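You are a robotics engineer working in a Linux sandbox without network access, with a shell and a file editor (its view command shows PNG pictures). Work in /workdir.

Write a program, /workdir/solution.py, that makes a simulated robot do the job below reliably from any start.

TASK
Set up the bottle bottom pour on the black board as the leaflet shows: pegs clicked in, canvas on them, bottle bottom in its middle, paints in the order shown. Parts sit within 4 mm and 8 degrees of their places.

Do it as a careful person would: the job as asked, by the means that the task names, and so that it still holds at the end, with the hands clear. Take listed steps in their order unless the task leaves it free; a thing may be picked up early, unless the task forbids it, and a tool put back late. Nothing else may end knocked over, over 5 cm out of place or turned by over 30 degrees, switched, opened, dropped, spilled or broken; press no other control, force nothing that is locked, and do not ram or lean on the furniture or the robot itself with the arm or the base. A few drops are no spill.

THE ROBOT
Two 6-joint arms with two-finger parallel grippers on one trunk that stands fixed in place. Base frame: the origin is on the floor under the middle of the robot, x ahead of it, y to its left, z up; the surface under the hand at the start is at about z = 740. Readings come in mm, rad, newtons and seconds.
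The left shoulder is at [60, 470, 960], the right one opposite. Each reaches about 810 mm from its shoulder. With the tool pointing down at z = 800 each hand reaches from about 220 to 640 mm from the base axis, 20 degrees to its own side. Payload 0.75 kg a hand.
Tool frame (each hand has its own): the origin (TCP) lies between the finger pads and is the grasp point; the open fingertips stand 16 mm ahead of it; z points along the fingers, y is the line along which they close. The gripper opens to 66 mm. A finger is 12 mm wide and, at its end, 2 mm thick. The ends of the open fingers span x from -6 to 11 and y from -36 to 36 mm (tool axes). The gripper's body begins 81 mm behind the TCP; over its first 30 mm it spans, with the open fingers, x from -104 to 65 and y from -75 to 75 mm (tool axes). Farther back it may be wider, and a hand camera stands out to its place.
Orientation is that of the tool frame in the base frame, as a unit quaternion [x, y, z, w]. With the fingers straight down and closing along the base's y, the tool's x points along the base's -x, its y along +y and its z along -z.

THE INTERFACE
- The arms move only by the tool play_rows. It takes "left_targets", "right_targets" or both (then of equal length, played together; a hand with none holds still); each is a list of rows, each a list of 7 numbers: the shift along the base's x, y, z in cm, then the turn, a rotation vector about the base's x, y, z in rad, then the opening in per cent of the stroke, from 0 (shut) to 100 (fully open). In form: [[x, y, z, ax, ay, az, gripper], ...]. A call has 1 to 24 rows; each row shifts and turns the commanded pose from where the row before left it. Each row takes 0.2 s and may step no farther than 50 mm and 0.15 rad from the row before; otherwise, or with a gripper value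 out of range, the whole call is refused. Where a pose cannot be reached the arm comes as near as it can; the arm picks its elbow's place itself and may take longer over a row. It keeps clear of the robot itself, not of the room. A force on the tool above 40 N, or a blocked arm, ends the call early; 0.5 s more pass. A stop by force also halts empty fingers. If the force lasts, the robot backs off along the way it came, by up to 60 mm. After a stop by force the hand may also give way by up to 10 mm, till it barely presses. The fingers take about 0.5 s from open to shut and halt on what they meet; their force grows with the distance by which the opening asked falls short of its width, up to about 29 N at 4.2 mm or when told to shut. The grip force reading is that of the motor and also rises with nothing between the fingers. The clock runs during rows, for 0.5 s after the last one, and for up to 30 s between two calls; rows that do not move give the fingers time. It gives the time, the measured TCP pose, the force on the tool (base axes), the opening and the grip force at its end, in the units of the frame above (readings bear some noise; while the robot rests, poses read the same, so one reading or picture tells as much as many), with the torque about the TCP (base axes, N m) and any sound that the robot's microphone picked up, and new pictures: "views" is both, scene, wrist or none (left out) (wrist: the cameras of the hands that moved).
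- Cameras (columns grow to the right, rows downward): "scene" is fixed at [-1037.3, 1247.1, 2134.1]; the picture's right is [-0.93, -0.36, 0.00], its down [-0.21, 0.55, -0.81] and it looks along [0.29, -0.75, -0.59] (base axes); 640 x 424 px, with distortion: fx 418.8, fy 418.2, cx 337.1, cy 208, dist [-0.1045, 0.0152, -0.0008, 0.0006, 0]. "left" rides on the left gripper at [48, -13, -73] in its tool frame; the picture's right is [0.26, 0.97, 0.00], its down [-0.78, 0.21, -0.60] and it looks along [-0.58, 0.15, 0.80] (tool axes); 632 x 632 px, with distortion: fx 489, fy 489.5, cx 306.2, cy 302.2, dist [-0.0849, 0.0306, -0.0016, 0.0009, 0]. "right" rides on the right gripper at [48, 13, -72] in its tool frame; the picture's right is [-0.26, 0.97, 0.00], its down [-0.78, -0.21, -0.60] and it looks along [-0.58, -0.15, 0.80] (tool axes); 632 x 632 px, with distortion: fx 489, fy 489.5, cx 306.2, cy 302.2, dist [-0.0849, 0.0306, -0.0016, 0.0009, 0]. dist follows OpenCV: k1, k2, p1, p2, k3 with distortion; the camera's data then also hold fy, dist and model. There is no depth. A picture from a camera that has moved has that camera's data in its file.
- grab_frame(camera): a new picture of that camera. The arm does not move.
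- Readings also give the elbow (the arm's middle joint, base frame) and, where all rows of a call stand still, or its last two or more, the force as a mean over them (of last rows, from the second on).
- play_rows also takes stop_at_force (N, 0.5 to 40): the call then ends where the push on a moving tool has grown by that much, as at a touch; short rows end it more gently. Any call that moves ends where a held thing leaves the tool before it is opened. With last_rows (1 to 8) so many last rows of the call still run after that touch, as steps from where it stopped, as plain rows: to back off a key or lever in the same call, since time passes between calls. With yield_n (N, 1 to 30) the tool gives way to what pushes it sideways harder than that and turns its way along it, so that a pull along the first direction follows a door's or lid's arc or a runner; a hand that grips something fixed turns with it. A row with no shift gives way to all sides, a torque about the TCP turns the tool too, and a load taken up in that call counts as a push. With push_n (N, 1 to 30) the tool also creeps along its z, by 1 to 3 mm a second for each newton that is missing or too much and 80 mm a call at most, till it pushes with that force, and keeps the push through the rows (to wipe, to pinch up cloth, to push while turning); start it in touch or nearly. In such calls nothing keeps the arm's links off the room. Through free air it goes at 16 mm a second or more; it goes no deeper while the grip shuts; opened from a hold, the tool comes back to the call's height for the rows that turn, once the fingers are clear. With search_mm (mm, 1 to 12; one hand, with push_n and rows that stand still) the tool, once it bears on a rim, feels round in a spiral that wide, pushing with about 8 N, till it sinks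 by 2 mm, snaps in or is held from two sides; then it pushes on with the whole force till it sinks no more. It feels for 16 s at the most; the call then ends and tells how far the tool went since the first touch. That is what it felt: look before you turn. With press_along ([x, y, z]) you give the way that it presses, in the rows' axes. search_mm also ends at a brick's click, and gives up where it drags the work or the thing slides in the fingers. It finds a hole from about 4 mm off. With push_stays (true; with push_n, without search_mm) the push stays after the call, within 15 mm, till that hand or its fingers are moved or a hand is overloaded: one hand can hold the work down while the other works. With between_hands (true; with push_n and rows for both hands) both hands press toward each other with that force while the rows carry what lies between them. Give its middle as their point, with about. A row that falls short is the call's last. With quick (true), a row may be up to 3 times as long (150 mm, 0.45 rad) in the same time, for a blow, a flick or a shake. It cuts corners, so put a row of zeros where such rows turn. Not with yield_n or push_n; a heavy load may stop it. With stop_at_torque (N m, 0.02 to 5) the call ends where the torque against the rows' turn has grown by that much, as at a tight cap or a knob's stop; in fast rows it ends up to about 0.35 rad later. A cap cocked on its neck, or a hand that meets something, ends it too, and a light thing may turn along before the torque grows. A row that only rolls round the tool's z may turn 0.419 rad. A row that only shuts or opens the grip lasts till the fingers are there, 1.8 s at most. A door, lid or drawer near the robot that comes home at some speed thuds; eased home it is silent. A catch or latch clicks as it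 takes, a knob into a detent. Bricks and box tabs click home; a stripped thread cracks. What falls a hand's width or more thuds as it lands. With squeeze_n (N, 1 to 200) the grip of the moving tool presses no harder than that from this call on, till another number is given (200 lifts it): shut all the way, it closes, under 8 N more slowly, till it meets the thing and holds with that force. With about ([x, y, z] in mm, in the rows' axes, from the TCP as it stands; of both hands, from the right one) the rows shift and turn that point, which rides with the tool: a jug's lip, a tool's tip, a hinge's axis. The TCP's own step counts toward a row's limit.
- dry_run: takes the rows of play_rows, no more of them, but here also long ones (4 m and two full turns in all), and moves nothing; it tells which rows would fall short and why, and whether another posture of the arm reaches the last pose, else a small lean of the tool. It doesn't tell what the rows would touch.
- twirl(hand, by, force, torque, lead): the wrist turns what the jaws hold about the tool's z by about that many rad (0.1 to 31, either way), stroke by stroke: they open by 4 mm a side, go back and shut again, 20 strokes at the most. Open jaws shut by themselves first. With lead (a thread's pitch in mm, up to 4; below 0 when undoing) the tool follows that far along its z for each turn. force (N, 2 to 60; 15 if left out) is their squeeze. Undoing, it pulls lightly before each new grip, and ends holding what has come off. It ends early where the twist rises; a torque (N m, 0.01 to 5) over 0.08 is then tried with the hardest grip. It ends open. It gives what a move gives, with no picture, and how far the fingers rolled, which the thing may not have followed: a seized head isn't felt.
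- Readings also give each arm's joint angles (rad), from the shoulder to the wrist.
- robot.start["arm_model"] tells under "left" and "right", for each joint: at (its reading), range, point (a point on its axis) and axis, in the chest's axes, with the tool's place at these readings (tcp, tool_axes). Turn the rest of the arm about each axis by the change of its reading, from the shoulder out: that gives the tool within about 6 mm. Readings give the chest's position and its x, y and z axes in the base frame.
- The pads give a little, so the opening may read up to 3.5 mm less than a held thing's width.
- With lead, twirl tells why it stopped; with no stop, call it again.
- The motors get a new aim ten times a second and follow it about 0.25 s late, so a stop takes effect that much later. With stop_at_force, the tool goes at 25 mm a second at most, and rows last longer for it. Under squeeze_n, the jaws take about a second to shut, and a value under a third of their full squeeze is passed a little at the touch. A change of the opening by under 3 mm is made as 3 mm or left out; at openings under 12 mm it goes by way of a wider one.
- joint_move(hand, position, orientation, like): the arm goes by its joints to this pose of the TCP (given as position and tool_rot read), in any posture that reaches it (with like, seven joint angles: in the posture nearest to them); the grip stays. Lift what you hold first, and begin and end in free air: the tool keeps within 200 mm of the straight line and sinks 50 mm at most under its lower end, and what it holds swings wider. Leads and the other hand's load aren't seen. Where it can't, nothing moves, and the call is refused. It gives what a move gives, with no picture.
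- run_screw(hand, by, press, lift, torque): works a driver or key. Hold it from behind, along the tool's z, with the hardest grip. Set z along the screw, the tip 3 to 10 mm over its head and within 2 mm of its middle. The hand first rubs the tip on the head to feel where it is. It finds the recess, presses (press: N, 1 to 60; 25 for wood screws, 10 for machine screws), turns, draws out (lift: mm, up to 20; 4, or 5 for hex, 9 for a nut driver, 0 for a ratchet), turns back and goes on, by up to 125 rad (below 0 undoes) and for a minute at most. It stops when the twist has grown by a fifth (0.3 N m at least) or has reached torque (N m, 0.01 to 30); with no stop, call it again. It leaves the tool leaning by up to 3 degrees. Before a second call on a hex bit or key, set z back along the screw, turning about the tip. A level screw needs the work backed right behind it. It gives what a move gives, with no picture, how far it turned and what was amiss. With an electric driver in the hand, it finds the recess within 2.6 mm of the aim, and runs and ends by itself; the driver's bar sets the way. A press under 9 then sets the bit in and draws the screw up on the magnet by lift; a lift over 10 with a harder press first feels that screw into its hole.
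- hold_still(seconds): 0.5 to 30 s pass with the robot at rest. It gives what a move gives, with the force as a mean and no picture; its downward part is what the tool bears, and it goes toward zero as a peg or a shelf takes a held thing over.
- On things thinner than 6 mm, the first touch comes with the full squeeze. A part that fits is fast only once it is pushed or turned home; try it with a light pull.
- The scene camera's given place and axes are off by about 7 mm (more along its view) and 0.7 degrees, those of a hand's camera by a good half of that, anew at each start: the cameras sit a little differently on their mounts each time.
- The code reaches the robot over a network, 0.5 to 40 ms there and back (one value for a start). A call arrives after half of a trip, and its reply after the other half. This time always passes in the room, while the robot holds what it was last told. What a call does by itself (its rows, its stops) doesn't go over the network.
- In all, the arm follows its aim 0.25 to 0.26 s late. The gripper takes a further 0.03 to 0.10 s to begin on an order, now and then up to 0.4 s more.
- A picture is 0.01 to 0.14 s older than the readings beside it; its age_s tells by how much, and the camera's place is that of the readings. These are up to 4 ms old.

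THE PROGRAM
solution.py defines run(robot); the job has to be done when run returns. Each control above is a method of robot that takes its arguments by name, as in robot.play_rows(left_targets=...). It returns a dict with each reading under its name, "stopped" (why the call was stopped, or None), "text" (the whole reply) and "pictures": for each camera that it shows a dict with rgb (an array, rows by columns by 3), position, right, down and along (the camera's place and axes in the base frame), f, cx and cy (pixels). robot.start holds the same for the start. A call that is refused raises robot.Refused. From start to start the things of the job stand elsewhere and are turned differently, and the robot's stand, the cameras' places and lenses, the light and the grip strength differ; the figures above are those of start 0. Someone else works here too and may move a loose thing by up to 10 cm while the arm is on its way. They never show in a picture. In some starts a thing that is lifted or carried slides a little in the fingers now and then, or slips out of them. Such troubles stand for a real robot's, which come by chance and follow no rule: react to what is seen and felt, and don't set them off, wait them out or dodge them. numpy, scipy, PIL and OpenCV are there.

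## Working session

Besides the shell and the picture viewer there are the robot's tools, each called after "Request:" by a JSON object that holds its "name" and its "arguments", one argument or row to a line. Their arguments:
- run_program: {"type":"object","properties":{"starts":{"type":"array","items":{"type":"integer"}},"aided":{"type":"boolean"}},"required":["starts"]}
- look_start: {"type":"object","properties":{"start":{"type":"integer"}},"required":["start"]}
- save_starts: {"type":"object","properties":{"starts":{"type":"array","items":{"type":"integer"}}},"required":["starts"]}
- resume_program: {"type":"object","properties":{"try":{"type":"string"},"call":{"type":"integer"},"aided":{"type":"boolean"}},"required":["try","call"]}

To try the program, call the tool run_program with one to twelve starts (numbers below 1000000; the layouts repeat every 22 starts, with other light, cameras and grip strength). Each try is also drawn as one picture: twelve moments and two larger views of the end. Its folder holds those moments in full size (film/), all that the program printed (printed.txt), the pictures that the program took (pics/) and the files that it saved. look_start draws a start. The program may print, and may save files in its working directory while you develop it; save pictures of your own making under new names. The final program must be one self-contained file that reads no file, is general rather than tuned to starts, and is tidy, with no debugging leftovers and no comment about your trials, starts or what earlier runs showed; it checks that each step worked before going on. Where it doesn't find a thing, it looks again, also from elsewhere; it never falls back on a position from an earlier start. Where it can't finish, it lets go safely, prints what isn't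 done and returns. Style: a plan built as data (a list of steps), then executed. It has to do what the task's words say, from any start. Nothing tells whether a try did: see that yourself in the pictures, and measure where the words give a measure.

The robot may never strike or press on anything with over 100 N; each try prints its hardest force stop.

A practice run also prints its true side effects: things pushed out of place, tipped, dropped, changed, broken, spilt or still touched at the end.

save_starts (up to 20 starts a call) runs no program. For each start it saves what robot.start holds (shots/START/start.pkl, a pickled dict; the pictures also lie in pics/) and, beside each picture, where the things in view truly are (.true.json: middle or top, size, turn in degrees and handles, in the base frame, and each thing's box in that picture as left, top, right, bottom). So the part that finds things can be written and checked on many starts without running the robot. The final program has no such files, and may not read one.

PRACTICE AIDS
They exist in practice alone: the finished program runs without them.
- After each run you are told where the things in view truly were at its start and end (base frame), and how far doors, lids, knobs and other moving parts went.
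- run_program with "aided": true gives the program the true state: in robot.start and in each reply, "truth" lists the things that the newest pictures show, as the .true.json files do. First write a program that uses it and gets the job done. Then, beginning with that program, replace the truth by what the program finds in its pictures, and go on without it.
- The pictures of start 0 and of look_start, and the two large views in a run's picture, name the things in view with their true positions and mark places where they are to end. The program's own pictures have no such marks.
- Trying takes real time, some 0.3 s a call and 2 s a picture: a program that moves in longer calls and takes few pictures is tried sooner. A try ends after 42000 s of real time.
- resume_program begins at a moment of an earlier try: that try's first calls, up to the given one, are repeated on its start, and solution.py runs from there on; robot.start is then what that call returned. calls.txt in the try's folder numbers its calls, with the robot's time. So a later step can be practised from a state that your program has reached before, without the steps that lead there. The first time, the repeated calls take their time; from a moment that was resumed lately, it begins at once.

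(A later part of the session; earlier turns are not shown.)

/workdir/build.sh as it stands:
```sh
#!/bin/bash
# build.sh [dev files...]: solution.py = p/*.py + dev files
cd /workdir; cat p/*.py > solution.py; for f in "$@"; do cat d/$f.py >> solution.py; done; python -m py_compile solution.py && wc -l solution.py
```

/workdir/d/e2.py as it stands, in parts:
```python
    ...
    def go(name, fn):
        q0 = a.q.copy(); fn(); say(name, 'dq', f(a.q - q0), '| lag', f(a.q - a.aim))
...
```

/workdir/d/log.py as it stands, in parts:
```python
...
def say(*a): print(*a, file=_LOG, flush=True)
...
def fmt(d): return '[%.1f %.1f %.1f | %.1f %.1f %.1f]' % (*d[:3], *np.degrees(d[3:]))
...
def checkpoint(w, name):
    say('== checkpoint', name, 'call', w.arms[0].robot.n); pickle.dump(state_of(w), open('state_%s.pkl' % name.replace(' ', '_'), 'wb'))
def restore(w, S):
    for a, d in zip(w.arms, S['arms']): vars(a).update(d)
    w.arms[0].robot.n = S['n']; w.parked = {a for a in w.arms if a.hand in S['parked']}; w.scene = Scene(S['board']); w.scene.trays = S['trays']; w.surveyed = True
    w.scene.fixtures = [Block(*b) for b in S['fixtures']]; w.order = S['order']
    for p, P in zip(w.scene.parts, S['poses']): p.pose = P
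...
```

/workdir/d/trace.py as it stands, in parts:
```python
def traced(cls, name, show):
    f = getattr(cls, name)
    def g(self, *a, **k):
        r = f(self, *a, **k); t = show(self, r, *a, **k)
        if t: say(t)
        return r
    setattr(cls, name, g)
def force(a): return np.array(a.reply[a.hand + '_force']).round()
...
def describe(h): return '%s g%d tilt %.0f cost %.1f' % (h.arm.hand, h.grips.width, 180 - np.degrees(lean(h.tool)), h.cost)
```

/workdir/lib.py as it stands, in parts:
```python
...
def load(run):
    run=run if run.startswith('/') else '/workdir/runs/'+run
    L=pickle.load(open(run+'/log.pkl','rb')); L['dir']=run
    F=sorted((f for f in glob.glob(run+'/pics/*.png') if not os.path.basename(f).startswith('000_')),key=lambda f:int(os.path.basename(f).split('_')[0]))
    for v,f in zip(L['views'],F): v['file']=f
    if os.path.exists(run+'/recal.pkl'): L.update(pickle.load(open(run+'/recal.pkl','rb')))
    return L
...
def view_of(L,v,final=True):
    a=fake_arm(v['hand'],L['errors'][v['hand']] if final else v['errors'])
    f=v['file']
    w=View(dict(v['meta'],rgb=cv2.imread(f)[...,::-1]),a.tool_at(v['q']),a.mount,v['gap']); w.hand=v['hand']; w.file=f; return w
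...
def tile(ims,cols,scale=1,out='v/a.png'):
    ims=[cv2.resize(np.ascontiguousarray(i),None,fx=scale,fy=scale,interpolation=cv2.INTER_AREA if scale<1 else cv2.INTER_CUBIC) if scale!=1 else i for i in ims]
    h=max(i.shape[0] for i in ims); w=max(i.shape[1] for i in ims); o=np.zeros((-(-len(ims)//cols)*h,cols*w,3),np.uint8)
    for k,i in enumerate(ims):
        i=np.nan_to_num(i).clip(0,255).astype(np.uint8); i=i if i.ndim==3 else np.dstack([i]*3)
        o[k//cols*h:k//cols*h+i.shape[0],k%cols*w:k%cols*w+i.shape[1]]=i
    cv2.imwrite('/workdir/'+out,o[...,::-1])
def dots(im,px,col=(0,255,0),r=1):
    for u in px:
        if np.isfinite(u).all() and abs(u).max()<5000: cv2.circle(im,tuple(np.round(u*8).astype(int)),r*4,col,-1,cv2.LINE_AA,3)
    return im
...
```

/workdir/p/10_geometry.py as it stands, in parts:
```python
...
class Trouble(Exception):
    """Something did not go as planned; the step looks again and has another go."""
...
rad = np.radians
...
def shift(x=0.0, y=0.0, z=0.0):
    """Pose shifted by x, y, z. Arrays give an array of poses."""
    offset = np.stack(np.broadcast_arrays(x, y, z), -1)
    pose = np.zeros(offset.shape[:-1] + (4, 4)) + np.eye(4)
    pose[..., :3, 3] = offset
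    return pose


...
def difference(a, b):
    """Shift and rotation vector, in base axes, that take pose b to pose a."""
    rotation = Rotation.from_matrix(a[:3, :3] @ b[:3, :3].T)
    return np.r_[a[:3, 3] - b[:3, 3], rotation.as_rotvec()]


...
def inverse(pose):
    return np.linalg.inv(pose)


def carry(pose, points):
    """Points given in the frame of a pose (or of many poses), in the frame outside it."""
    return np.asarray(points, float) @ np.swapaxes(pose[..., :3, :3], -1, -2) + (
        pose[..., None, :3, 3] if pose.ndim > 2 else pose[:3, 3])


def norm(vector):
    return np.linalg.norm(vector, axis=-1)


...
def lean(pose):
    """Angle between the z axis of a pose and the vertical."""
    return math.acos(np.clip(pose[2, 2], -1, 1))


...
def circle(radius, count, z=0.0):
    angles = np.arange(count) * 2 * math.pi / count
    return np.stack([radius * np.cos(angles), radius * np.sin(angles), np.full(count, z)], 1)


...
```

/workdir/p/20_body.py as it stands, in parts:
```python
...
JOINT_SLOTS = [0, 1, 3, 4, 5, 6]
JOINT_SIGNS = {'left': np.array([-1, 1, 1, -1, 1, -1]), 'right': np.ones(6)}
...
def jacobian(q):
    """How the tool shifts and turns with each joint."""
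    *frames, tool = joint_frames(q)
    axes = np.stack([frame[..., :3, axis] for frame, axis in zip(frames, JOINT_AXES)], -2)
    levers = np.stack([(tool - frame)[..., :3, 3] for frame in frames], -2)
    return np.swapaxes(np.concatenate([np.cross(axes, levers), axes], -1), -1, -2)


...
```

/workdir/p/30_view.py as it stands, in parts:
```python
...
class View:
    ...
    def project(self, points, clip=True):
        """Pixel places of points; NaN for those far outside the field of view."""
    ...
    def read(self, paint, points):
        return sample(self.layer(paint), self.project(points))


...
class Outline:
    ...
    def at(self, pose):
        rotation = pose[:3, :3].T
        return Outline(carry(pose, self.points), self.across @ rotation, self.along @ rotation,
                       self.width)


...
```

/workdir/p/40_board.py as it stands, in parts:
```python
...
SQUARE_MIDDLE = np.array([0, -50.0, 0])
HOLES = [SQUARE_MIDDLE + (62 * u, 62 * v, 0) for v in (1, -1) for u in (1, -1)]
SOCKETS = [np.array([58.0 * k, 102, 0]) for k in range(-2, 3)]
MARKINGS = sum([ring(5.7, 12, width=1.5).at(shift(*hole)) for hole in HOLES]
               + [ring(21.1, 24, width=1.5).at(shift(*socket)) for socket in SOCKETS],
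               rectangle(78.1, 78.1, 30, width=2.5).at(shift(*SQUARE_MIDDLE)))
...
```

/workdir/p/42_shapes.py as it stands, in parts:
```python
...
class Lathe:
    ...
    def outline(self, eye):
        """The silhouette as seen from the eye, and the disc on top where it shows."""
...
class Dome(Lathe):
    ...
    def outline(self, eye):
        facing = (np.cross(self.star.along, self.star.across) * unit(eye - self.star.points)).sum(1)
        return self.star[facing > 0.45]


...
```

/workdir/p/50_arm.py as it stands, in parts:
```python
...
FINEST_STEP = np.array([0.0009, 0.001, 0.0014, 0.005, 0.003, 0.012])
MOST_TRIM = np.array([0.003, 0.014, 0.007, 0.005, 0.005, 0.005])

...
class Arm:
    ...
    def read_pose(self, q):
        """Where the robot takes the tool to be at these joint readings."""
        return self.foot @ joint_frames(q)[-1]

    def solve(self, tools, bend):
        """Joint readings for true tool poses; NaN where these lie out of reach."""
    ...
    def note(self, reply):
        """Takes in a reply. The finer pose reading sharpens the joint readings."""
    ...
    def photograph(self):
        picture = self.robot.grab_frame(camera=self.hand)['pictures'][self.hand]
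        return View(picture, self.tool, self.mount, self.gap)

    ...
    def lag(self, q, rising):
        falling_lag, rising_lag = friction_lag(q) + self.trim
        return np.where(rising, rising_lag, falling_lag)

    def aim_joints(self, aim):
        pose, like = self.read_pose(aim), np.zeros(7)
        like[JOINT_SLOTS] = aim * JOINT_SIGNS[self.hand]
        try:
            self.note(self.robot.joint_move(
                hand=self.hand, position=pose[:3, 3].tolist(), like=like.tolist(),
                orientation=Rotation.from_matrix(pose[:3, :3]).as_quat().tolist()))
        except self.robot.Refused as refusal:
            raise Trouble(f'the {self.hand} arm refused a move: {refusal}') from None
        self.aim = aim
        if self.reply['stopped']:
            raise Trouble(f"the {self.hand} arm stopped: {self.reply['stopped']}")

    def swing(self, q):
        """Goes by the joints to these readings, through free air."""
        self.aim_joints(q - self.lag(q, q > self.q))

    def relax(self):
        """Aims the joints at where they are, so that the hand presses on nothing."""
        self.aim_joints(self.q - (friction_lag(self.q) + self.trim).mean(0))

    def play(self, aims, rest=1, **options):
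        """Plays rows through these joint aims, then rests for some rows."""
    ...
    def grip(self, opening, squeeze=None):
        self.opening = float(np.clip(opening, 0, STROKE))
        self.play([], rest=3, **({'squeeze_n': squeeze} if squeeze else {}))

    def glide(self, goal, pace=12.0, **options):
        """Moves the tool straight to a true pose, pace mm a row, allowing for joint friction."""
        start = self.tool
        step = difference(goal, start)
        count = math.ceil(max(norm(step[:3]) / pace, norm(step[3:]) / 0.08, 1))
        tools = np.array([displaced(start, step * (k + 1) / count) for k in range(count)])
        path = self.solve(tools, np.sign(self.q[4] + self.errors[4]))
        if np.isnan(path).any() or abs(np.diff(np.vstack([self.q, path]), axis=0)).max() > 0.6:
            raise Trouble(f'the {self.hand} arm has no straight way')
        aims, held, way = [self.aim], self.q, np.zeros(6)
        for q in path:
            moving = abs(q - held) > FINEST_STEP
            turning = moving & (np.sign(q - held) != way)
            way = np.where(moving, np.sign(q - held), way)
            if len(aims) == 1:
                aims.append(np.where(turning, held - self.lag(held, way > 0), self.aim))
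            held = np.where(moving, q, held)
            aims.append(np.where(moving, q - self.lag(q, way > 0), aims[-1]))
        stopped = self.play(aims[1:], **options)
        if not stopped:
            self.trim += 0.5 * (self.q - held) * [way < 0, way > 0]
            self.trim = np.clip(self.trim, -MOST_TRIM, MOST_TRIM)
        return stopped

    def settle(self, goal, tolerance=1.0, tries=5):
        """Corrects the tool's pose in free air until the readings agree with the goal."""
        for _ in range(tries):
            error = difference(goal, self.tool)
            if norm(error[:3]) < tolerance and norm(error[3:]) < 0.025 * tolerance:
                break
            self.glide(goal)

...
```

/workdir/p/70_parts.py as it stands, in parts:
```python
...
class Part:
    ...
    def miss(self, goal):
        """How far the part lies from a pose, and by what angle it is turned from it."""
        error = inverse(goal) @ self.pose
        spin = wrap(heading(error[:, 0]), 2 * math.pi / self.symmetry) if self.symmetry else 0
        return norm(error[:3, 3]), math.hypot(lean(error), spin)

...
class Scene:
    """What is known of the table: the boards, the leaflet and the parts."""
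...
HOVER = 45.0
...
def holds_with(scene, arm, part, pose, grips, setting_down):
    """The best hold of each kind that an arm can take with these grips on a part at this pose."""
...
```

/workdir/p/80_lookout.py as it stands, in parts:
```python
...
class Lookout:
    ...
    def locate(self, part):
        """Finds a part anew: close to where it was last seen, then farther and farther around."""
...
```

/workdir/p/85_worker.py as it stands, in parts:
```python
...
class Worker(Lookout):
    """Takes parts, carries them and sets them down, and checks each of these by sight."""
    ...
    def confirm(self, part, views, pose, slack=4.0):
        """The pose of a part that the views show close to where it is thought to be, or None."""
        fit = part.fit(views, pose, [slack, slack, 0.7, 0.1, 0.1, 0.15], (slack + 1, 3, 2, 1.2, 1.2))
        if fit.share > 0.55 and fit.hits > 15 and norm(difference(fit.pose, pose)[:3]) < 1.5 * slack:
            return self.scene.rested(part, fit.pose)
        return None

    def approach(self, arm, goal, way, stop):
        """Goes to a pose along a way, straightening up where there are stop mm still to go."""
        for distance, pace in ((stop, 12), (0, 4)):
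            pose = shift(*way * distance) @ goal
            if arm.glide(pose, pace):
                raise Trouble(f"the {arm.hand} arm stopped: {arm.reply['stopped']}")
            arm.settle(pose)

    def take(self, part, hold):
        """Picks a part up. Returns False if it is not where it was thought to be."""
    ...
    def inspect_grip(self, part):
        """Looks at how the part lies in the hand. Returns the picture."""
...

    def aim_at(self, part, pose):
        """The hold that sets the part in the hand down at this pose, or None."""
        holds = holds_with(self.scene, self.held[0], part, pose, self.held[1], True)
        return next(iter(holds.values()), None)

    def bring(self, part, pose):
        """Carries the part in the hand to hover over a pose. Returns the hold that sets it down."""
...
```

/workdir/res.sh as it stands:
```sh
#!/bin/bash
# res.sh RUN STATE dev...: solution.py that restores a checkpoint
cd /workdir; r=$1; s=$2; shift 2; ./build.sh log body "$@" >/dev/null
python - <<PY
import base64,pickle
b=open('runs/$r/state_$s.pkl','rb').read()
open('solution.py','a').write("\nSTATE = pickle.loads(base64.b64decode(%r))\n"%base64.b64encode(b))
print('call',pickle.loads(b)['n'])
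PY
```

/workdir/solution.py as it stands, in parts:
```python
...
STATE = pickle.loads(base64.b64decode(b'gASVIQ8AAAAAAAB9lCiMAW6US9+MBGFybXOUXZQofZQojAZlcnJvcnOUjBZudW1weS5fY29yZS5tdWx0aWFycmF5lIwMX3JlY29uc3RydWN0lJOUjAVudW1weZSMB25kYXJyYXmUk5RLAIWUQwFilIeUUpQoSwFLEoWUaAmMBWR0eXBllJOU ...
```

```bash
cd /workdir; sed -i 's/self.trim += 0.5 \*/self.trim += 0.3 */' p/50_arm.py; python - <<'EOF'
s=open('/workdir/p/85_worker.py').read()
a=s.index('    def aim_at(')
s=s[:a]+'''    def bring(self, part, goal, pose=None):
        """Carries the part in the hand over a pose, or wherever is best on the way to its goal.

        Returns the hold that sets it down there.
        """
        for _ in range(4):
            arm, grips = self.held
            holds = {} if pose is None else holds_with(self.scene, arm, part, pose, grips, True)
            hold = next(iter(holds.values()), None)
            if hold is None or hold.cost > 5:
                _, hold = plan_move(self.scene, self.arms, part, goal, self.held)
            pose = hold.pose
            self.go(arm, hold.hover, part)
            self.inspect_grip(part)
            tool = hold.pose @ self.held[1].tools[0]
            change = difference(tool, hold.tool)
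            if norm(change[:3]) < 3 and norm(change[3:]) < 0.1:
                hold.tool = tool
                return hold
        raise Trouble(f'the {part.name} keeps sliding in the fingers')

    def release(self, part, hold):
        """Opens the fingers and withdraws the hand."""
        arm = hold.arm
        part.pose = hold.pose
        arm.grip(hold.grips.opening)
        self.held, arm.load = None, np.zeros((0, 4))
        arm.glide(shift(*hold.way * HOVER) @ arm.tool, 6)

    def set_down(self, part, hold):
        self.approach(hold.arm, hold.tool, Z, 8)

    def plug_in(self, part, hold):
        arm = hold.arm
        self.approach(arm, shift(z=14) @ hold.tool, Z, 0)
        arm.play([], rest=10, push_n=25, search_mm=4, press_along=[0, 0, -1])
        arm.relax()

    def advance(self, step):
        """Moves a part to its goal, or to a stop on the way there."""
        part, goal, pose = step.part, self.scene.board @ step.place, None
        if not self.held:
            source, target = plan_move(self.scene, self.arms, part, goal)
            if not self.take(part, source):
                return self.locate(part)
            self.inspect_grip(part)
            pose = target.pose
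        hold = self.bring(part, goal, pose)
        arrived = norm(hold.pose[:3, 3] - goal[:3, 3]) < 1
        (step.seat if arrived else Worker.set_down)(self, part, hold)
        self.release(part, hold)
        part.pose = self.confirm(part, [hold.arm.photograph()], hold.pose)
        if part.pose is None:
            part.pose = hold.pose
            self.locate(part)

    def in_place(self, step):
        if self.held or step.part.pose is None:
            return False
        distance, angle = step.part.miss(self.scene.board @ step.place)
        return distance < 2.5 and angle < rad(5)


@dataclass
class Step:
    """A part, its place in the frame of the board and the way in which it is seated there."""
    part: Part
    place: np.ndarray
    seat: callable


def make_plan(scene, paints):
    return [*(Step(peg, shift(*hole + 6.5 * Z), Worker.plug_in) for peg, hole in zip(scene.pegs, HOLES)),
            Step(scene.canvas, shift(*SQUARE_MIDDLE + 32.5 * Z), Worker.set_down),
            Step(scene.dome, shift(*SQUARE_MIDDLE + 53.5 * Z), Worker.set_down),
            *(Step(scene.pots[paint], shift(*socket + 13 * Z), Worker.set_down)
              for paint, socket in zip(paints, SOCKETS))]
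'''
s=s.replace('''        for distance, pace in ((stop, 12), (0, 4)):
            pose = shift(*way * distance) @ goal
            if arm.glide(pose, pace):
                raise Trouble(f"the {arm.hand} arm stopped: {arm.reply['stopped']}")
            arm.settle(pose)''','''        for distance, pace, tolerance in ((stop, 12, 2.0), (0, 4, 1.3))[not stop:]:
            pose = shift(*way * distance) @ goal
            if arm.glide(pose, pace):
                raise Trouble(f"the {arm.hand} arm stopped: {arm.reply['stopped']}")
            arm.settle(pose, tolerance)''')
open('/workdir/p/85_worker.py','w').write(s)
EOF
cat >> d/trace.py <<'EOF'
traced(Worker, 'plug_in', lambda w, r, part, h: '  #%d plugged %s F%s' % (h.arm.robot.n, fmt(difference(h.arm.tool, h.tool)), force(h.arm)))
traced(Worker, 'locate', lambda w, r, part: '  located %s lean %.0f' % (part.pose[:3, 3], np.degrees(lean(part.pose))))
_plan_move = plan_move
def plan_move(scene, arms, part, goal, held=None):
    a, b = _plan_move(scene, arms, part, goal, held); say(' plan', part.name, 'held' if held else describe(a), '->', describe(b), 'GOAL' if norm(b.pose[:3, 3] - goal[:3, 3]) < 1 else b.pose[:3, 3].round()); return a, b
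EOF
cat > d/e1.py <<'EOF'
def body(robot, w):
    restore(w, STATE); S = w.scene
    for step in make_plan(S, w.order)[:4]:
        for k in range(4):
            if w.in_place(step): break
            w.advance(step)
        say('miss', step.part.miss(S.board @ step.place)); checkpoint(w, step.part.name)
EOF
./res.sh 015_start0 ready trace e1
```

```text
call 223
```

Request:
{"name": "resume_program", "arguments": {
  "try": "015_start0",
  "call": 223
}}

```text
start 0: the program ran to its end; ended at 608 s after 240 calls; force stops 0; side effects: bp peg0 is still touched; bp peg0 does not stay where it was left; picture: runs/020_start0/film.png
truly, at the start (base frame, mm): black pouring board middle [436.0, -47.0, 750.0], turned -91.0 degrees; small blank canvas middle [495.0, 250.0, 787.0], turned -91.0 degrees; small bottle bottom middle [338.0, -253.0, 762.0], turned -73.0 degrees; navy paint pot middle [395.0, -517.0, 760.0], turned 4.0 degrees; white paint pot middle [486.0, -294.0, 775.0], turned -133.0 degrees; turquoise paint pot middle [583.0, -441.0, 775.0], turned 34.0 degrees; green paint pot middle [348.0, -350.0, 775.0], turned -91.0 degrees; yellow paint pot middle [499.0, -393.0, 775.0], turned 24.0 degrees; red peg middle [384.0, 318.0, 758.0], turned -78.0 degrees; red peg middle [522.0, 125.0, 749.0], turned -108.0 degrees; paint pot board middle [448.0, -350.0, 744.0], turned -90.0 degrees; canvas board middle [445.0, 252.0, 759.0], turned -91.0 degrees; pouring leaflet middle [786.0, -30.0, 873.0], turned -93.0 degrees
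truly, at the end (base frame, mm): black pouring board middle [436.0, -47.0, 750.0], turned -91.0 degrees; small blank canvas middle [495.0, 250.0, 787.0], turned -91.0 degrees; small bottle bottom middle [338.0, -253.0, 762.0], turned -73.0 degrees; navy paint pot middle [395.0, -517.0, 760.0], turned 4.0 degrees; white paint pot middle [486.0, -294.0, 775.0], turned -133.0 degrees; turquoise paint pot middle [583.0, -441.0, 775.0], turned 34.0 degrees; green paint pot middle [348.0, -350.0, 775.0], turned -91.0 degrees; yellow paint pot middle [499.0, -393.0, 775.0], turned 24.0 degrees; red peg middle [628.0, 144.0, 851.0], turned -46.0 degrees; canvas board middle [445.0, 252.0, 759.0], turned -91.0 degrees; pouring leaflet middle [786.0, -30.0, 873.0], turned -93.0 degrees; paint pot board middle [448.0, -350.0, 744.0], turned -90.0 degrees
^^^^^^^^^^^^^^^
  File "solution.py", line 1040, in travel
    self.swing(q)
    ~~~~~~~~~~^^^
  File "solution.py", line 1732, in g
    q0, aim0 = a.q.copy(), a.aim.copy(); r = f(a, *x, **k)
                                             ~^^^^^^^^^^^^
  File "solution.py", line 955, in swing
    self.aim_joints(q - self.lag(q, q > self.q))
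    ~~~~~~~~~~~~~~~^^^^^^^^^^^^^^^^^^^^^^^^^^^^^
  File "solution.py", line 948, in aim_joints
    raise Trouble(f'the {self.hand} arm refused a move: {refusal}') from None
<run_path>.Trouble: the left arm refused a move: it found no way there; nothing moved
```

```bash
cd /workdir; cat runs/020_start0/dev.txt | cut -c1-420
```

```text
 plan peg 1 left g19 tilt 30 cost 0.9 -> left g19 tilt 58 cost 0.9 GOAL
  v0 confirm [-0.0 0.1 -0.0 | -6.1 -3.9 -0.3]
  #230 approach err [-0.3 -0.6 -0.1 | -0.3 0.1 -0.2]
  #231 shut gap 17.4 F[-4.  4.  6.]
  v1 in hand [0.0 0.0 1.2 | 0.1 1.0 -0.1]
  v2 in hand [0.1 0.0 0.1 | 0.1 0.6 -0.2]
  #244 approach err [-0.1 0.2 1.0 | 0.0 -0.0 0.1]
   #245 None the left tool went since the first touch: [2.6, -1.3, -3.3]
  #246 plugged [5.5 -7.2 7.1 | -3.6 -2.3 -1.0] F[ 2. -5. -2.]
  v3 confirm False
  located [ 453.1 -121.   770.8] lean 86
 plan peg 1 right g19 tilt 28 cost 0.2 -> right g19 tilt 58 cost 0.4 GOAL
  v6 confirm [0.3 -0.1 -0.1 | 1.7 2.5 2.2]
  #269 approach err [0.6 -0.0 -1.1 | -0.3 -0.2 -0.3]
  #270 shut gap 17.4 F[-19. -11.   5.]
  v7 in hand [1.5 -0.0 -0.8 | 0.1 0.8 -0.1]
  v8 in hand [-0.7 -0.1 1.5 | -0.0 0.2 0.1]
  #281 approach err [0.5 0.4 0.2 | 0.1 -0.4 0.1]
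   #282 None the right tool went since the first touch: [-1.1, -0.7, -5.6]
  #283 plugged [2.7 2.3 4.8 | 3.5 -3.4 1.3] F[-2. -2. -1.]
  v9 confirm False
  located [444.7 -93.8 770.7] lean 93
 plan peg 1 left g19 tilt 51 cost 0.7 -> left g19 tilt 42 cost 0.6 GOAL
  v12 confirm [-0.4 0.8 0.3 | -0.3 -0.0 -1.6]
  #312 approach err [0.3 0.2 -0.8 | 0.2 0.1 0.3]
  #313 shut gap 17.1 F[-12.  12.   7.]
  v13 in hand [-1.1 -0.0 2.2 | 1.3 0.4 1.1]
  v14 in hand [0.9 -0.1 -1.1 | 0.4 0.0 0.4]
  #326 approach err [0.9 -0.3 3.0 | -0.3 -0.1 -0.1]
   #327 None the left tool went since the first touch: [2.2, -2.9, -2.8]
  #328 plugged [8.1 -9.6 7.5 | -4.3 -2.8 0.1] F[ 5. -7. -3.]
  v15 confirm False
  located [ 452.4 -118.6  778.6] lean 2
 plan peg 1 right g19 tilt 2 cost 0.0 -> right g19 tilt 0 cost 0.0 GOAL
  v18 confirm [0.3 -0.0 -0.0 | -0.1 -1.2 0.5]
  #352 approach err [0.7 -0.3 -0.1 | 0.1 -0.2 0.1]
  #353 shut gap 17.4 F[-0. -1.  6.]
  v19 in hand [-2.7 -0.5 3.9 | -1.1 6.4 -0.1]
  v20 in hand [-0.0 0.0 0.2 | -0.3 1.7 0.0]
  #359 approach err [0.4 -0.2 -0.2 | -0.2 0.2 -0.5]
   #360 stopped in row 10 (right hand): it sank and bears again, or is held from two sides; the commanded pose is now the measured one the right tool went since the first touch: [3.0, 5.0, -12.1]|heard: snap|stopped in row 10 (right hand): it sank and bears again, or is held from two sides; the commanded pose is now the measured one
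  #361 plugged [3.4 5.0 -9.2 | 0.9 -0.6 -1.0] F[ 2.  2. -1.]
  v21 confirm [0.3 0.1 0.2 | -3.9 2.3 5.1]
miss (np.float64(0.37052391114584554), 0.07868424098410594)
== checkpoint peg 1 call 364
 plan peg 2 left g35 tilt 0 cost 1.5 -> left g35 tilt 0 cost 0.5 [496. 420. 750.]
  v22 confirm [0.2 -0.2 -0.0 | 0.5 -1.2 0.2]
  #375 approach err [-0.2 -0.9 -0.3 | -0.1 -0.2 -0.1]
  #376 shut gap 33.9 F[ 2. -1.  5.]
  v23 in hand [-0.1 0.2 0.3 | 0.4 -11.7 -0.5]
  v24 in hand [-0.4 0.0 0.7 | 0.6 20.2 0.3]
  v25 in hand [-0.2 0.0 0.3 | 0.5 -0.2 0.1]
  #388 approach err [-0.2 -0.1 0.4 | -0.1 -0.2 0.1]
  v26 confirm False
  located [495.6 397.6 749.7] lean 91
 plan peg 2 left g19 tilt 33 cost 0.5 -> left g19 tilt 58 cost 0.4 GOAL
  v29 confirm False
  located [590.9 398.8 749.5] lean 90
 plan peg 2 left g19 tilt 0 cost 0.0 -> left g19 tilt 0 cost 0.0 [496. 420. 750.]
  v35 confirm [-0.3 -0.3 0.3 | -0.1 1.7 0.1]
  #436 approach err [-0.7 0.7 -0.1 | -0.1 0.0 0.4]
  #437 shut gap 17.4 F[-17.   2.   3.]
  v36 in hand [-0.5 -0.2 0.1 | -0.0 -1.4 0.3]
  v37 in hand [0.0 -0.0 -0.0 | -0.0 0.1 0.0]
  #446 approach err [-0.4 0.3 -0.4 | 0.1 -0.1 -0.2]
  v38 confirm [-0.5 0.4 0.3 | -0.2 1.4 0.3]
 plan peg 2 left g19 tilt 33 cost 0.5 -> left g19 tilt 58 cost 0.4 GOAL
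  v39 confirm [0.3 -0.1 -0.2 | 0.0 -2.2 -0.4]
  #456 approach err [0.7 -0.1 0.9 | 0.2 -0.1 0.0]
  #457 shut gap 17.1 F[ 8. -1.  6.]
  v40 in hand [-0.2 -0.1 2.4 | 0.0 0.2 -0.0]
#463 REFUSED joint_move it found no way there; nothing moved
Traceback (most recent call last):
  File "solution.py", line 1739, in run
    body(robot, w)
    ~~~~^^^^^^^^^^
  File "solution.py", line 1772, in body
    w.advance(step)
    ~~~~~~~~~^^^^^^
  File "solution.py", line 1660, in advance
    hold = self.bring(part, goal, pose)
  File "solution.py", line 1625, in bring
    self.go(arm, hold.hover, part)
    ~~~~~~~^^^^^^^^^^^^^^^^^^^^^^^
  File "solution.py", line 1434, in go
    arm.travel(q, self.blocks(without))
    ~~~~~~~~~~^^^^^^^^^^^^^^^^^^^^^^^^^
  File "solution.py", line 1040, in travel
    self.swing(q)
    ~~~~~~~~~~^^^
  File "solution.py", line 1732, in g
    q0, aim0 = a.q.copy(), a.aim.copy(); r = f(a, *x, **k)
                                             ~^^^^^^^^^^^^
  File "solution.py", line 955, in swing
    self.aim_joints(q - self.lag(q, q > self.q))
    ~~~~~~~~~~~~~~~^^^^^^^^^^^^^^^^^^^^^^^^^^^^^
  File "solution.py", line 948, in aim_joints
    raise Trouble(f'the {self.hand} arm refused a move: {refusal}') from None
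<run_path>.Trouble: the left arm refused a move: it found no way there; nothing moved
```

```bash
cd /workdir; cat > show.py <<'EOF'
"""show.py RUN scale cols v1 v2 ... [crop=x0,y0,size]: views with the markings and the held part drawn in"""
from lib import *
L=load(sys.argv[1]); ims=[]; crop=[a for a in sys.argv if a.startswith('crop=')]; plain='plain' in sys.argv
S=Scene(L['board'])
for k in [int(a) for a in sys.argv[4:] if a.isdigit()]:
    v=L['views'][k]; w=view_of(L,v,False); im=np.ascontiguousarray(w.rgb)
    if not plain:
        dots(im,w.project(MARKINGS.at(L['board']).points),(0,255,0))
        if 'held' in v:
            p=[p for p in S.parts if p.name==v['held'][0]][0]; P=w.tool@v['held'][1]
            dots(im,w.project(p.shape.outline(carry(inverse(P),w.eye)).at(P).points),(0,255,255))
    if crop: x,y,s=map(int,crop[0][5:].split(',')); im=np.ascontiguousarray(im[y:y+s,x:x+s])
    cv2.putText(im,str(k),(5,25),0,0.8,(255,0,255),2); ims.append(im)
tile(ims,int(sys.argv[3]),float(sys.argv[2]))
EOF
python show.py 020_start0 1 4 1 2 3 8 9 14 15 20 crop=120,30,380
```

```text
(no output)
```

View /workdir/v/a.png

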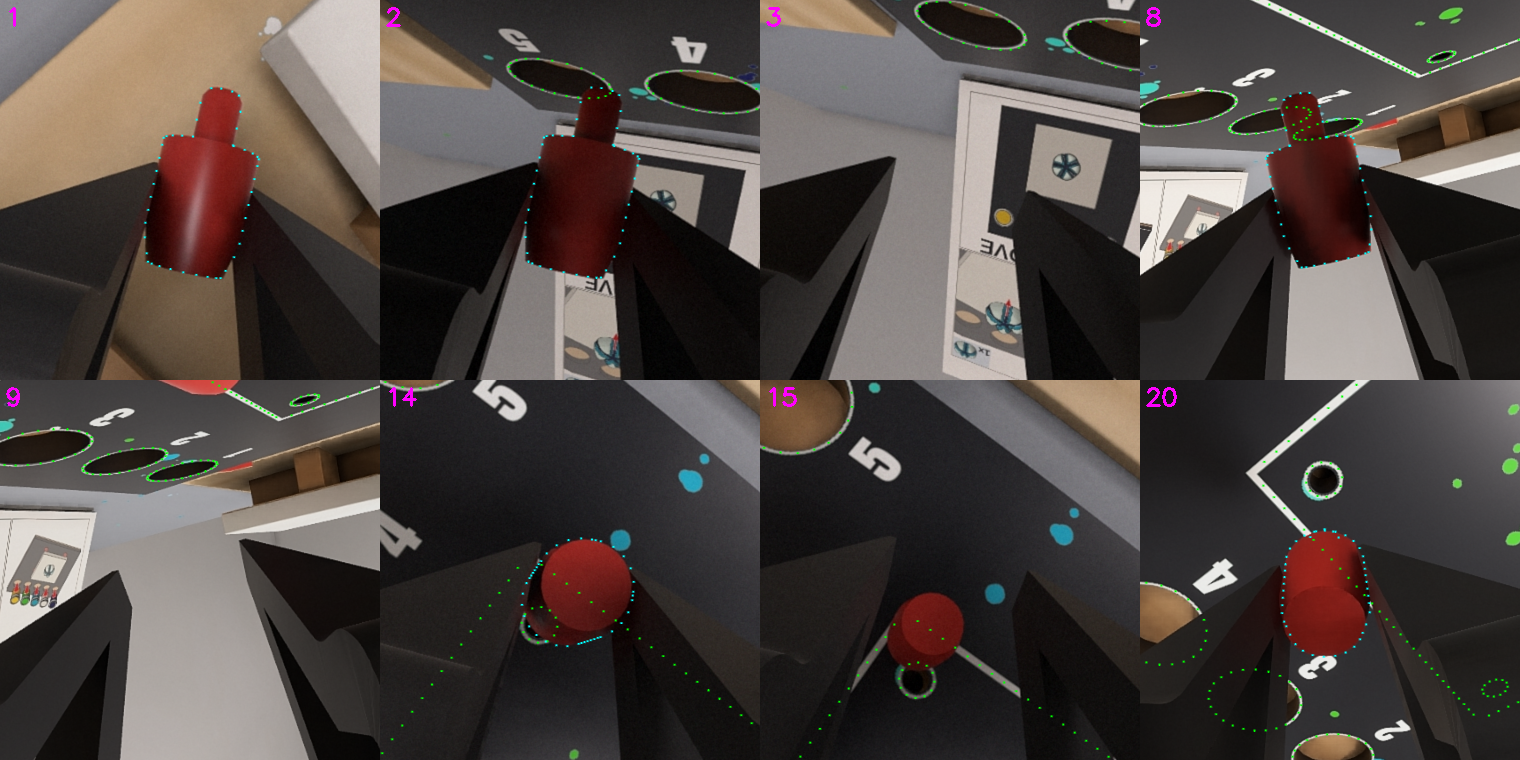

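```bash
cd /workdir; grep -E "^(244|245|281|282|326|327|359|360) " runs/020_start0/calls.txt | tr '\n' ';'; cat > d/e2.py <<'EOF'
def body(robot, w):
    restore(w, STATE); S = w.scene; step = make_plan(S, w.order)[0]; peg = step.part; goal = S.board @ step.place
    a, b = plan_move(S, w.arms, peg, goal); w.take(peg, a); w.inspect_grip(peg); h = w.bring(peg, goal, b.pose); arm = h.arm
    tip = lambda: carry(inverse(goal) @ arm.tool @ inverse(w.held[1].tools[0]), [0, 0, -17.5]) + [0, 0, 17.5]
    for k in range(10):
        w.approach(arm, shift(z=13.5) @ h.tool, Z, 0); t0 = tip()
        arm.glide(shift(z=5) @ h.tool, 3); t1 = tip(); F = force(arm)
        say('try', t0, '->', t1, F)
        if t1[2] < 7.5:
            for z in (2, -1, -4, -8, -12, -16, -20):
                arm.play([arm.aim + arm.solve(shift(z=-3.5) @ arm.tool, np.sign(arm.q[4])) - arm.q]); say('  push', tip(), force(arm))
            break
        arm.glide(shift(z=18) @ h.tool)
    w.inspect_grip(peg); arm.relax(); say('relaxed', tip(), force(arm))
    w.release(peg, h); w.locate(peg); say(peg.miss(goal))
EOF
./res.sh 015_start0 ready trace e2
```

```text
244 277.4 s play_rows;245 297.0 s play_rows;281 340.8 s play_rows;282 359.4 s play_rows;326 414.7 s play_rows;327 434.4 s play_rows;359 478.4 s play_rows;360 487.7 s play_rows;call 223
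```

Request:
{"name": "resume_program", "arguments": {
  "try": "015_start0",
  "call": 223
}}

```text
start 0: the program ran to its end; ended at 323 s after 61 calls; force stops 0; side effects: none; picture: runs/021_start0/film.png
truly, at the start (base frame, mm): black pouring board middle [436.0, -47.0, 750.0], turned -91.0 degrees; small blank canvas middle [495.0, 250.0, 787.0], turned -91.0 degrees; small bottle bottom middle [338.0, -253.0, 762.0], turned -73.0 degrees; navy paint pot middle [395.0, -517.0, 760.0], turned 4.0 degrees; white paint pot middle [486.0, -294.0, 775.0], turned -133.0 degrees; turquoise paint pot middle [583.0, -441.0, 775.0], turned 34.0 degrees; green paint pot middle [348.0, -350.0, 775.0], turned -91.0 degrees; yellow paint pot middle [499.0, -393.0, 775.0], turned 24.0 degrees; red peg middle [384.0, 318.0, 758.0], turned -78.0 degrees; red peg middle [522.0, 125.0, 749.0], turned -108.0 degrees; paint pot board middle [448.0, -350.0, 744.0], turned -90.0 degrees; canvas board middle [445.0, 252.0, 759.0], turned -91.0 degrees; pouring leaflet middle [786.0, -30.0, 873.0], turned -93.0 degrees
truly, at the end (base frame, mm): black pouring board middle [436.0, -48.0, 750.0], turned -91.0 degrees; small blank canvas middle [495.0, 250.0, 787.0], turned -91.0 degrees; small bottle bottom middle [338.0, -253.0, 762.0], turned -73.0 degrees; navy paint pot middle [395.0, -517.0, 760.0], turned 4.0 degrees; white paint pot middle [486.0, -294.0, 775.0], turned -133.0 degrees; turquoise paint pot middle [583.0, -441.0, 775.0], turned 34.0 degrees; green paint pot middle [348.0, -350.0, 775.0], turned -91.0 degrees; yellow paint pot middle [499.0, -393.0, 775.0], turned 24.0 degrees; red peg middle [310.0, 348.0, 759.0], turned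 -2.0 degrees; red peg middle [447.0, -111.0, 773.0], turned 135.0 degrees; red peg middle [522.0, 125.0, 749.0], turned -108.0 degrees; paint pot board middle [448.0, -350.0, 744.0], turned -90.0 degrees; pouring leaflet middle [786.0, -30.0, 873.0], turned -93.0 degrees; canvas board middle [445.0, 252.0, 759.0], turned -91.0 degrees
```

```bash
cd /workdir; grep -v approach runs/021_start0/dev.txt | cut -c1-420
```

```text
 plan peg 1 left g19 tilt 30 cost 0.9 -> left g19 tilt 58 cost 0.9 GOAL
  v0 confirm [0.1 0.0 0.0 | -0.0 0.1 -0.5]
  #231 shut gap 17.4 F[ 0. -0.  6.]
  v1 in hand [0.2 -0.0 1.0 | -0.0 0.6 0.0]
  v2 in hand [0.0 0.1 0.1 | 0.1 0.8 -0.2]
try [-0.2 -0.4 13.4] -> [0.7 0.9 8.7] [-7. 11.  8.]
try [-0.5  0.  13.2] -> [0.4 0.6 7.8] [-9. 16.  9.]
try [ 0.5  0.1 12.6] -> [0.3 0.3 7.7] [-8. 17. 10.]
try [ 0.1 -0.6 12.5] -> [0.7 1.1 7.7] [-8. 16. 10.]
try [-0.3  0.2 12.4] -> [0.2 0.4 7.4] [-8. 15. 10.]
  push [1.1 1.3 6.4] [-8. 16. 11.]
  push [1.3 1.9 5.1] [-7. 13. 11.]
  push [1.8 2.5 4.3] [-9. 17. 14.]
  push [2.3 3.4 3.9] [-11.  20.  16.]
  push [2.7 4.  3.7] [-13.  21.  18.]
  push [3.2 4.5 3.5] [-10.  16.  18.]
  push [3.6 5.2 3.2] [-15.  24.  22.]
  v3 in hand [-0.3 -0.1 -2.3 | -0.5 7.7 1.1]
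relaxed [1.5 1.8 4.6] [-2. -2. -0.]
  located [ 448.  -112.4  778.9] lean 177
(np.float64(11.901979311265526), 3.0915992827422683)
```

```bash
cd /workdir; cat > t2.py <<'EOF'
from lib import *
L=load(sys.argv[1]); R={x[3]:x[2] for x in L['log']}; f=lambda v,k=1:' '.join('%6.2f'%x for x in v*k)
for m in L['moves']:
    if m['kind']!='play' or not int(sys.argv[2])<=m['n']<=int(sys.argv[3]): continue
    r=R[m['n']]; h=m['hand']; w=np.r_[np.array(r[h+'_force'])/1000,r[h+'_wrist_torque']]; J=jacobian(m['q']); J=np.vstack([J[:3],J[3:]])
    print(m['n'],'lag',f(m['q']-m['aim'],1000),'| tau',f(J.T@w))
EOF
python t2.py 021_start0 256 276
```

```text
256 lag  -2.31  54.46  12.92 -10.28   0.44  10.46 | tau   0.03   5.56   3.24  -0.62  -0.02   0.05
257 lag  -1.56   0.96  12.58   2.67  -8.62  -0.17 | tau   1.03  -3.36   1.12  -0.30   1.58  -0.03
258 lag   2.89  56.46   0.78  -3.19  -6.92  -1.37 | tau  -0.90   4.37  -0.23   0.06  -1.83   0.04
259 lag   2.52   6.08  10.87  -1.70  -5.32   3.47 | tau   0.14  -2.61   0.01  -0.06   0.81  -0.05
260 lag   1.56   1.34   9.79 -10.01  -3.37   6.86 | tau   1.46  -3.99   0.61  -0.17   1.73  -0.02
261 lag   2.26  -0.39   6.19 -11.68  -3.47  11.24 | tau   1.75  -4.52   0.46  -0.12   1.86   0.00
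262 lag   2.54  -3.61   6.70 -10.28  -2.50  12.06 | tau   0.85  -5.04  -0.48   0.15   1.38   0.07
263 lag   2.28  -7.26   7.04  -6.54  -0.75  13.39 | tau   1.25  -5.97  -0.23   0.01   1.91   0.00
264 lag   2.03 -10.23   3.88 -12.39   2.94  21.88 | tau   1.04  -7.02  -0.18   0.03   2.26   0.04
265 lag   1.98 -15.15   4.78 -10.82   4.66  24.51 | tau   0.35  -7.98  -0.43   0.12   2.35   0.08
266 lag   1.69 -20.61   7.38  -4.56   6.29  20.63 | tau   0.39  -8.64  -1.75   0.51   2.10   0.15
267 lag   1.75 -25.21   8.23  -1.71   8.31  20.53 | tau   0.55 -10.30  -1.34   0.37   2.81   0.13
270 lag   0.01  30.40   5.20   1.69  -1.31  -1.03 | tau  -0.69   1.02  -0.39  -0.00  -0.89  -0.07
271 lag   0.72  56.98   1.20   3.75  -3.88  -8.06 | tau  -1.47   4.24  -0.01   0.01  -2.06   0.06
272 lag   0.27  11.04   4.25  -0.17   1.26  -3.43 | tau  -0.09   0.14  -0.01  -0.03  -0.15  -0.00
276 lag  -6.52  21.05   0.89   5.47  -4.55  -6.74 | tau  -0.15   0.05  -2.69  -0.04  -2.11   0.00
```

```bash
cd /workdir; python - <<'EOF'
s=open('/workdir/p/50_arm.py').read()
a=s.index('    def aim_joints('); b=s.index('    def swing(')
s=s[:a]+'''    def aim_joints(self, aim):
        """Gives the joints a new aim; by rows if the robot finds no way of its own."""
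        pose, like = self.read_pose(aim), np.zeros(7)
        like[JOINT_SLOTS] = aim * JOINT_SIGNS[self.hand]
        try:
            self.note(self.robot.joint_move(
                hand=self.hand, position=pose[:3, 3].tolist(), like=like.tolist(),
                orientation=Rotation.from_matrix(pose[:3, :3]).as_quat().tolist()))
            stopped, self.aim = self.reply['stopped'], aim
        except self.robot.Refused:
            count = int(abs(aim - self.aim) @ [0.8, 0.8, 0.6, 0.35, 0.35, 0.35] / 0.045) + 1
            stopped = self.play(np.linspace(self.aim, aim, count + 1)[1:])
        if stopped or abs(self.q - aim).max() > 0.2:
            self.aim = self.q.copy()
            raise Trouble(f'the {self.hand} arm did not arrive: {stopped}')

'''+s[b:]
s=s.replace('''    def settle(self, goal,''','''    def press(self, goal, force):
        """Aims the tool at a pose and, through the give of its joints, pushes straight down there."""
        q = self.solve(goal, np.sign(self.q[4] + self.errors[4]))
        if np.isnan(q).any():
            raise Trouble(f'the {self.hand} arm has no straight way')
        torques = -force * jacobian(q)[2] / 1000
        aim = q - self.lag(q, torques > 0) + torques / STIFFNESS
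        return self.play(np.linspace(self.aim, aim, 4 + int(force / 4))[1:], rest=2)

    def heard(self, sound):
        return any(line.startswith('heard') and sound in line for line in self.reply['text'].splitlines())

    def settle(self, goal,''')
s=s.replace("MOST_TRIM = ","STIFFNESS = np.array([650, 220, 550, 100, 200, 50])  # N m for each rad\nMOST_TRIM = ")
open('/workdir/p/50_arm.py','w').write(s)
s=open('/workdir/p/85_worker.py').read()
a=s.index('    def plug_in('); b=s.index('    def advance(')
s=s[:a]+'''    def plug_in(self, part, hold):
        arm = hold.arm
        tip = lambda: (arm.tool @ inverse(self.held[1].tools[0]) @ [0, 0, -17.5, 1] - hold.pose @ [0, 0, -17.5, 1])[:3]
        for offset in [0 * Z, 0 * Z, *circle(1.5, 5), *circle(3, 8)]:
            above = shift(*offset + 13.5 * Z) @ hold.tool
            self.approach(arm, above, Z, 0); t0 = tip()
            arm.glide(shift(*offset + 5 * Z) @ hold.tool, 3)
            say('  try', t0, '->', tip(), force(arm))
            if tip()[2] < 9:
                break
            arm.glide(shift(z=4) @ above)
        seat = shift(*tip()[:2]) @ hold.tool
        for push in (8, 15, 22, 29):
            arm.press(seat, push); say('  press', push, tip(), force(arm))
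            if arm.heard('snap'): break
        arm.relax(); say('  relaxed', tip(), force(arm))

'''+s[b:]
open('/workdir/p/85_worker.py','w').write(s)
EOF
./res.sh 015_start0 ready trace e1
```

```text
call 223
```

Request:
{"name": "resume_program", "arguments": {
  "try": "015_start0",
  "call": 223
}}

```text
start 0: the program ran to its end; ended at 551 s after 278 calls; force stops 0; side effects: none; picture: runs/022_start0/film.png
truly, at the start (base frame, mm): black pouring board middle [436.0, -47.0, 750.0], turned -91.0 degrees; small blank canvas middle [495.0, 250.0, 787.0], turned -91.0 degrees; small bottle bottom middle [338.0, -253.0, 762.0], turned -73.0 degrees; navy paint pot middle [395.0, -517.0, 760.0], turned 4.0 degrees; white paint pot middle [486.0, -294.0, 775.0], turned -133.0 degrees; turquoise paint pot middle [583.0, -441.0, 775.0], turned 34.0 degrees; green paint pot middle [348.0, -350.0, 775.0], turned -91.0 degrees; yellow paint pot middle [499.0, -393.0, 775.0], turned 24.0 degrees; red peg middle [384.0, 318.0, 758.0], turned -78.0 degrees; red peg middle [522.0, 125.0, 749.0], turned -108.0 degrees; paint pot board middle [448.0, -350.0, 744.0], turned -90.0 degrees; canvas board middle [445.0, 252.0, 759.0], turned -91.0 degrees; pouring leaflet middle [786.0, -30.0, 873.0], turned -93.0 degrees
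truly, at the end (base frame, mm): black pouring board middle [436.0, -47.0, 750.0], turned -91.0 degrees; small blank canvas middle [495.0, 250.0, 787.0], turned -91.0 degrees; small bottle bottom middle [338.0, -253.0, 762.0], turned -73.0 degrees; navy paint pot middle [395.0, -517.0, 760.0], turned 4.0 degrees; white paint pot middle [486.0, -294.0, 775.0], turned -133.0 degrees; turquoise paint pot middle [583.0, -441.0, 775.0], turned 34.0 degrees; green paint pot middle [348.0, -350.0, 775.0], turned -91.0 degrees; yellow paint pot middle [499.0, -393.0, 775.0], turned 24.0 degrees; canvas board middle [445.0, 252.0, 759.0], turned -91.0 degrees; paint pot board middle [448.0, -350.0, 744.0], turned -90.0 degrees
Traceback (most recent call last):
  File "solution.py", line 1766, in run
    body(robot, w)
    ~~~~^^^^^^^^^^
  File "solution.py", line 1799, in body
    w.advance(step)
    ~~~~~~~~~^^^^^^
  File "solution.py", line 1694, in advance
    self.locate(part)
    ~~~~~~~~~~~^^^^^^
  File "solution.py", line 1774, in g
    r = f(self, *a, **k); t = show(self, r, *a, **k)
  File "solution.py", line 1562, in locate
    raise Trouble(f'the {part.name} is nowhere to be seen')
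<run_path>.Trouble: the peg 3 is nowhere to be seen
```

```bash
cd /workdir; grep -v approach runs/022_start0/dev.txt | cut -c1-220
```

```text
 plan peg 1 left g19 tilt 30 cost 0.9 -> left g19 tilt 58 cost 0.9 GOAL
  v0 confirm [0.1 0.2 -0.0 | -5.2 -3.4 -0.4]
  #232 shut gap 17.4 F[-7.  4.  6.]
  v1 in hand [-0.1 -0.1 1.0 | 0.1 0.7 -0.2]
  v2 in hand [0.0 0.1 0.2 | 0.2 0.7 -0.3]
  try [-0.1 -0.3 12.7] -> [ 0.2 -0.7  7.8] [-9. 16. 11.]
  press 8 [ 0.5 -0.6  3.5] [-7. 12. 19.]
   #245 None heard: snap
  press 15 [ 0.7 -0.4 -0.8] [-2.  8. 21.]
  relaxed [ 0.6 -0.5 -0.9] [-2.  1.  2.]
  #246 plugged [0.6 -0.6 -0.8 | 0.2 -0.0 -0.2] F[-2.  1.  2.]
  v3 confirm [-0.2 -0.5 0.2 | 1.0 2.0 0.0]
miss (np.float64(0.5476760060870326), 0.03933925474521369)
== checkpoint peg 1 call 249
 plan peg 2 left g35 tilt 0 cost 1.5 -> left g35 tilt 0 cost 0.5 [496. 420. 750.]
  v4 confirm [2.0 -0.4 0.0 | -0.5 7.6 0.0]
  #261 shut gap 33.9 F[ 7. -3. -2.]
  v5 in hand [-1.2 -0.0 1.1 | -0.7 5.2 0.1]
  v6 in hand [-0.6 0.1 1.0 | 0.0 21.8 -0.1]
  v7 in hand [0.0 -0.0 -0.1 | -0.1 -20.0 0.1]
  v8 in hand [-0.0 0.1 0.2 | -0.1 0.3 0.1]
  v9 confirm [-0.3 1.0 -0.0 | -0.2 -1.2 -0.4]
 plan peg 2 left g19 tilt 31 cost 0.3 -> left g19 tilt 58 cost 0.4 GOAL
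  v10 confirm [-0.2 0.2 0.1 | -0.4 0.1 0.6]
  #287 shut gap 17.1 F[ 2. -0.  6.]
  v11 in hand [0.2 -0.1 0.8 | -0.0 0.6 0.0]
  v12 in hand [-0.1 0.0 0.0 | 0.1 0.1 -0.2]
  try [ 0.9  0.9 13.2] -> [ 0.4 -0.8  8.5] [-8.  8.  7.]
  press 8 [ 0.3 -0.8  4.2] [-9.  9. 18.]
  press 15 [ 0.6 -1.5  3.1] [-4.  5. 23.]
   #302 None heard: snap
  press 22 [ 0.2 -0.8 -0.5] [-4.  5. 25.]
  relaxed [ 0.3 -1.  -0.6] [-1.  0.  0.]
  #303 plugged [0.6 -1.0 -0.6 | -0.1 0.6 0.2] F[-1.  0.  0.]
  v13 confirm [-0.0 -0.1 0.1 | 1.7 0.6 0.0]
miss (np.float64(0.16261322739406928), 0.0317931576303324)
== checkpoint peg 2 call 306
 plan peg 3 left g35 tilt 10 cost 1.7 -> left g35 tilt 0 cost 0.5 [316. -12. 770.]
  v14 confirm [-0.1 -0.1 -0.2 | 0.7 -3.0 0.8]
  #316 shut gap 33.9 F[-16.  10.   3.]
  v15 in hand [-0.4 -0.4 -0.4 | 0.5 -21.4 -0.2]
  v16 in hand [0.5 -0.1 -1.0 | -0.1 -0.8 1.0]
  v17 confirm False
Traceback (most recent call last):
  File "solution.py", line 1766, in run
    body(robot, w)
    ~~~~^^^^^^^^^^
  File "solution.py", line 1799, in body
    w.advance(step)
    ~~~~~~~~~^^^^^^
  File "solution.py", line 1694, in advance
    self.locate(part)
    ~~~~~~~~~~~^^^^^^
  File "solution.py", line 1774, in g
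    r = f(self, *a, **k); t = show(self, r, *a, **k)
  File "solution.py", line 1562, in locate
    raise Trouble(f'the {part.name} is nowhere to be seen')
<run_path>.Trouble: the peg 3 is nowhere to be seen
```

```bash
cd /workdir; python show.py 022_start0 0.6 4 16 17 18 19 20 21 22 23; python - <<'EOF'
import pickle
L=pickle.load(open('/workdir/runs/022_start0/log.pkl','rb'))
print([ (n,r['text'][-200:]) for _,_,r,n,_ in L['log'] if 'heard' in r['text'] and n>306])
EOF
```

```text
[]
```

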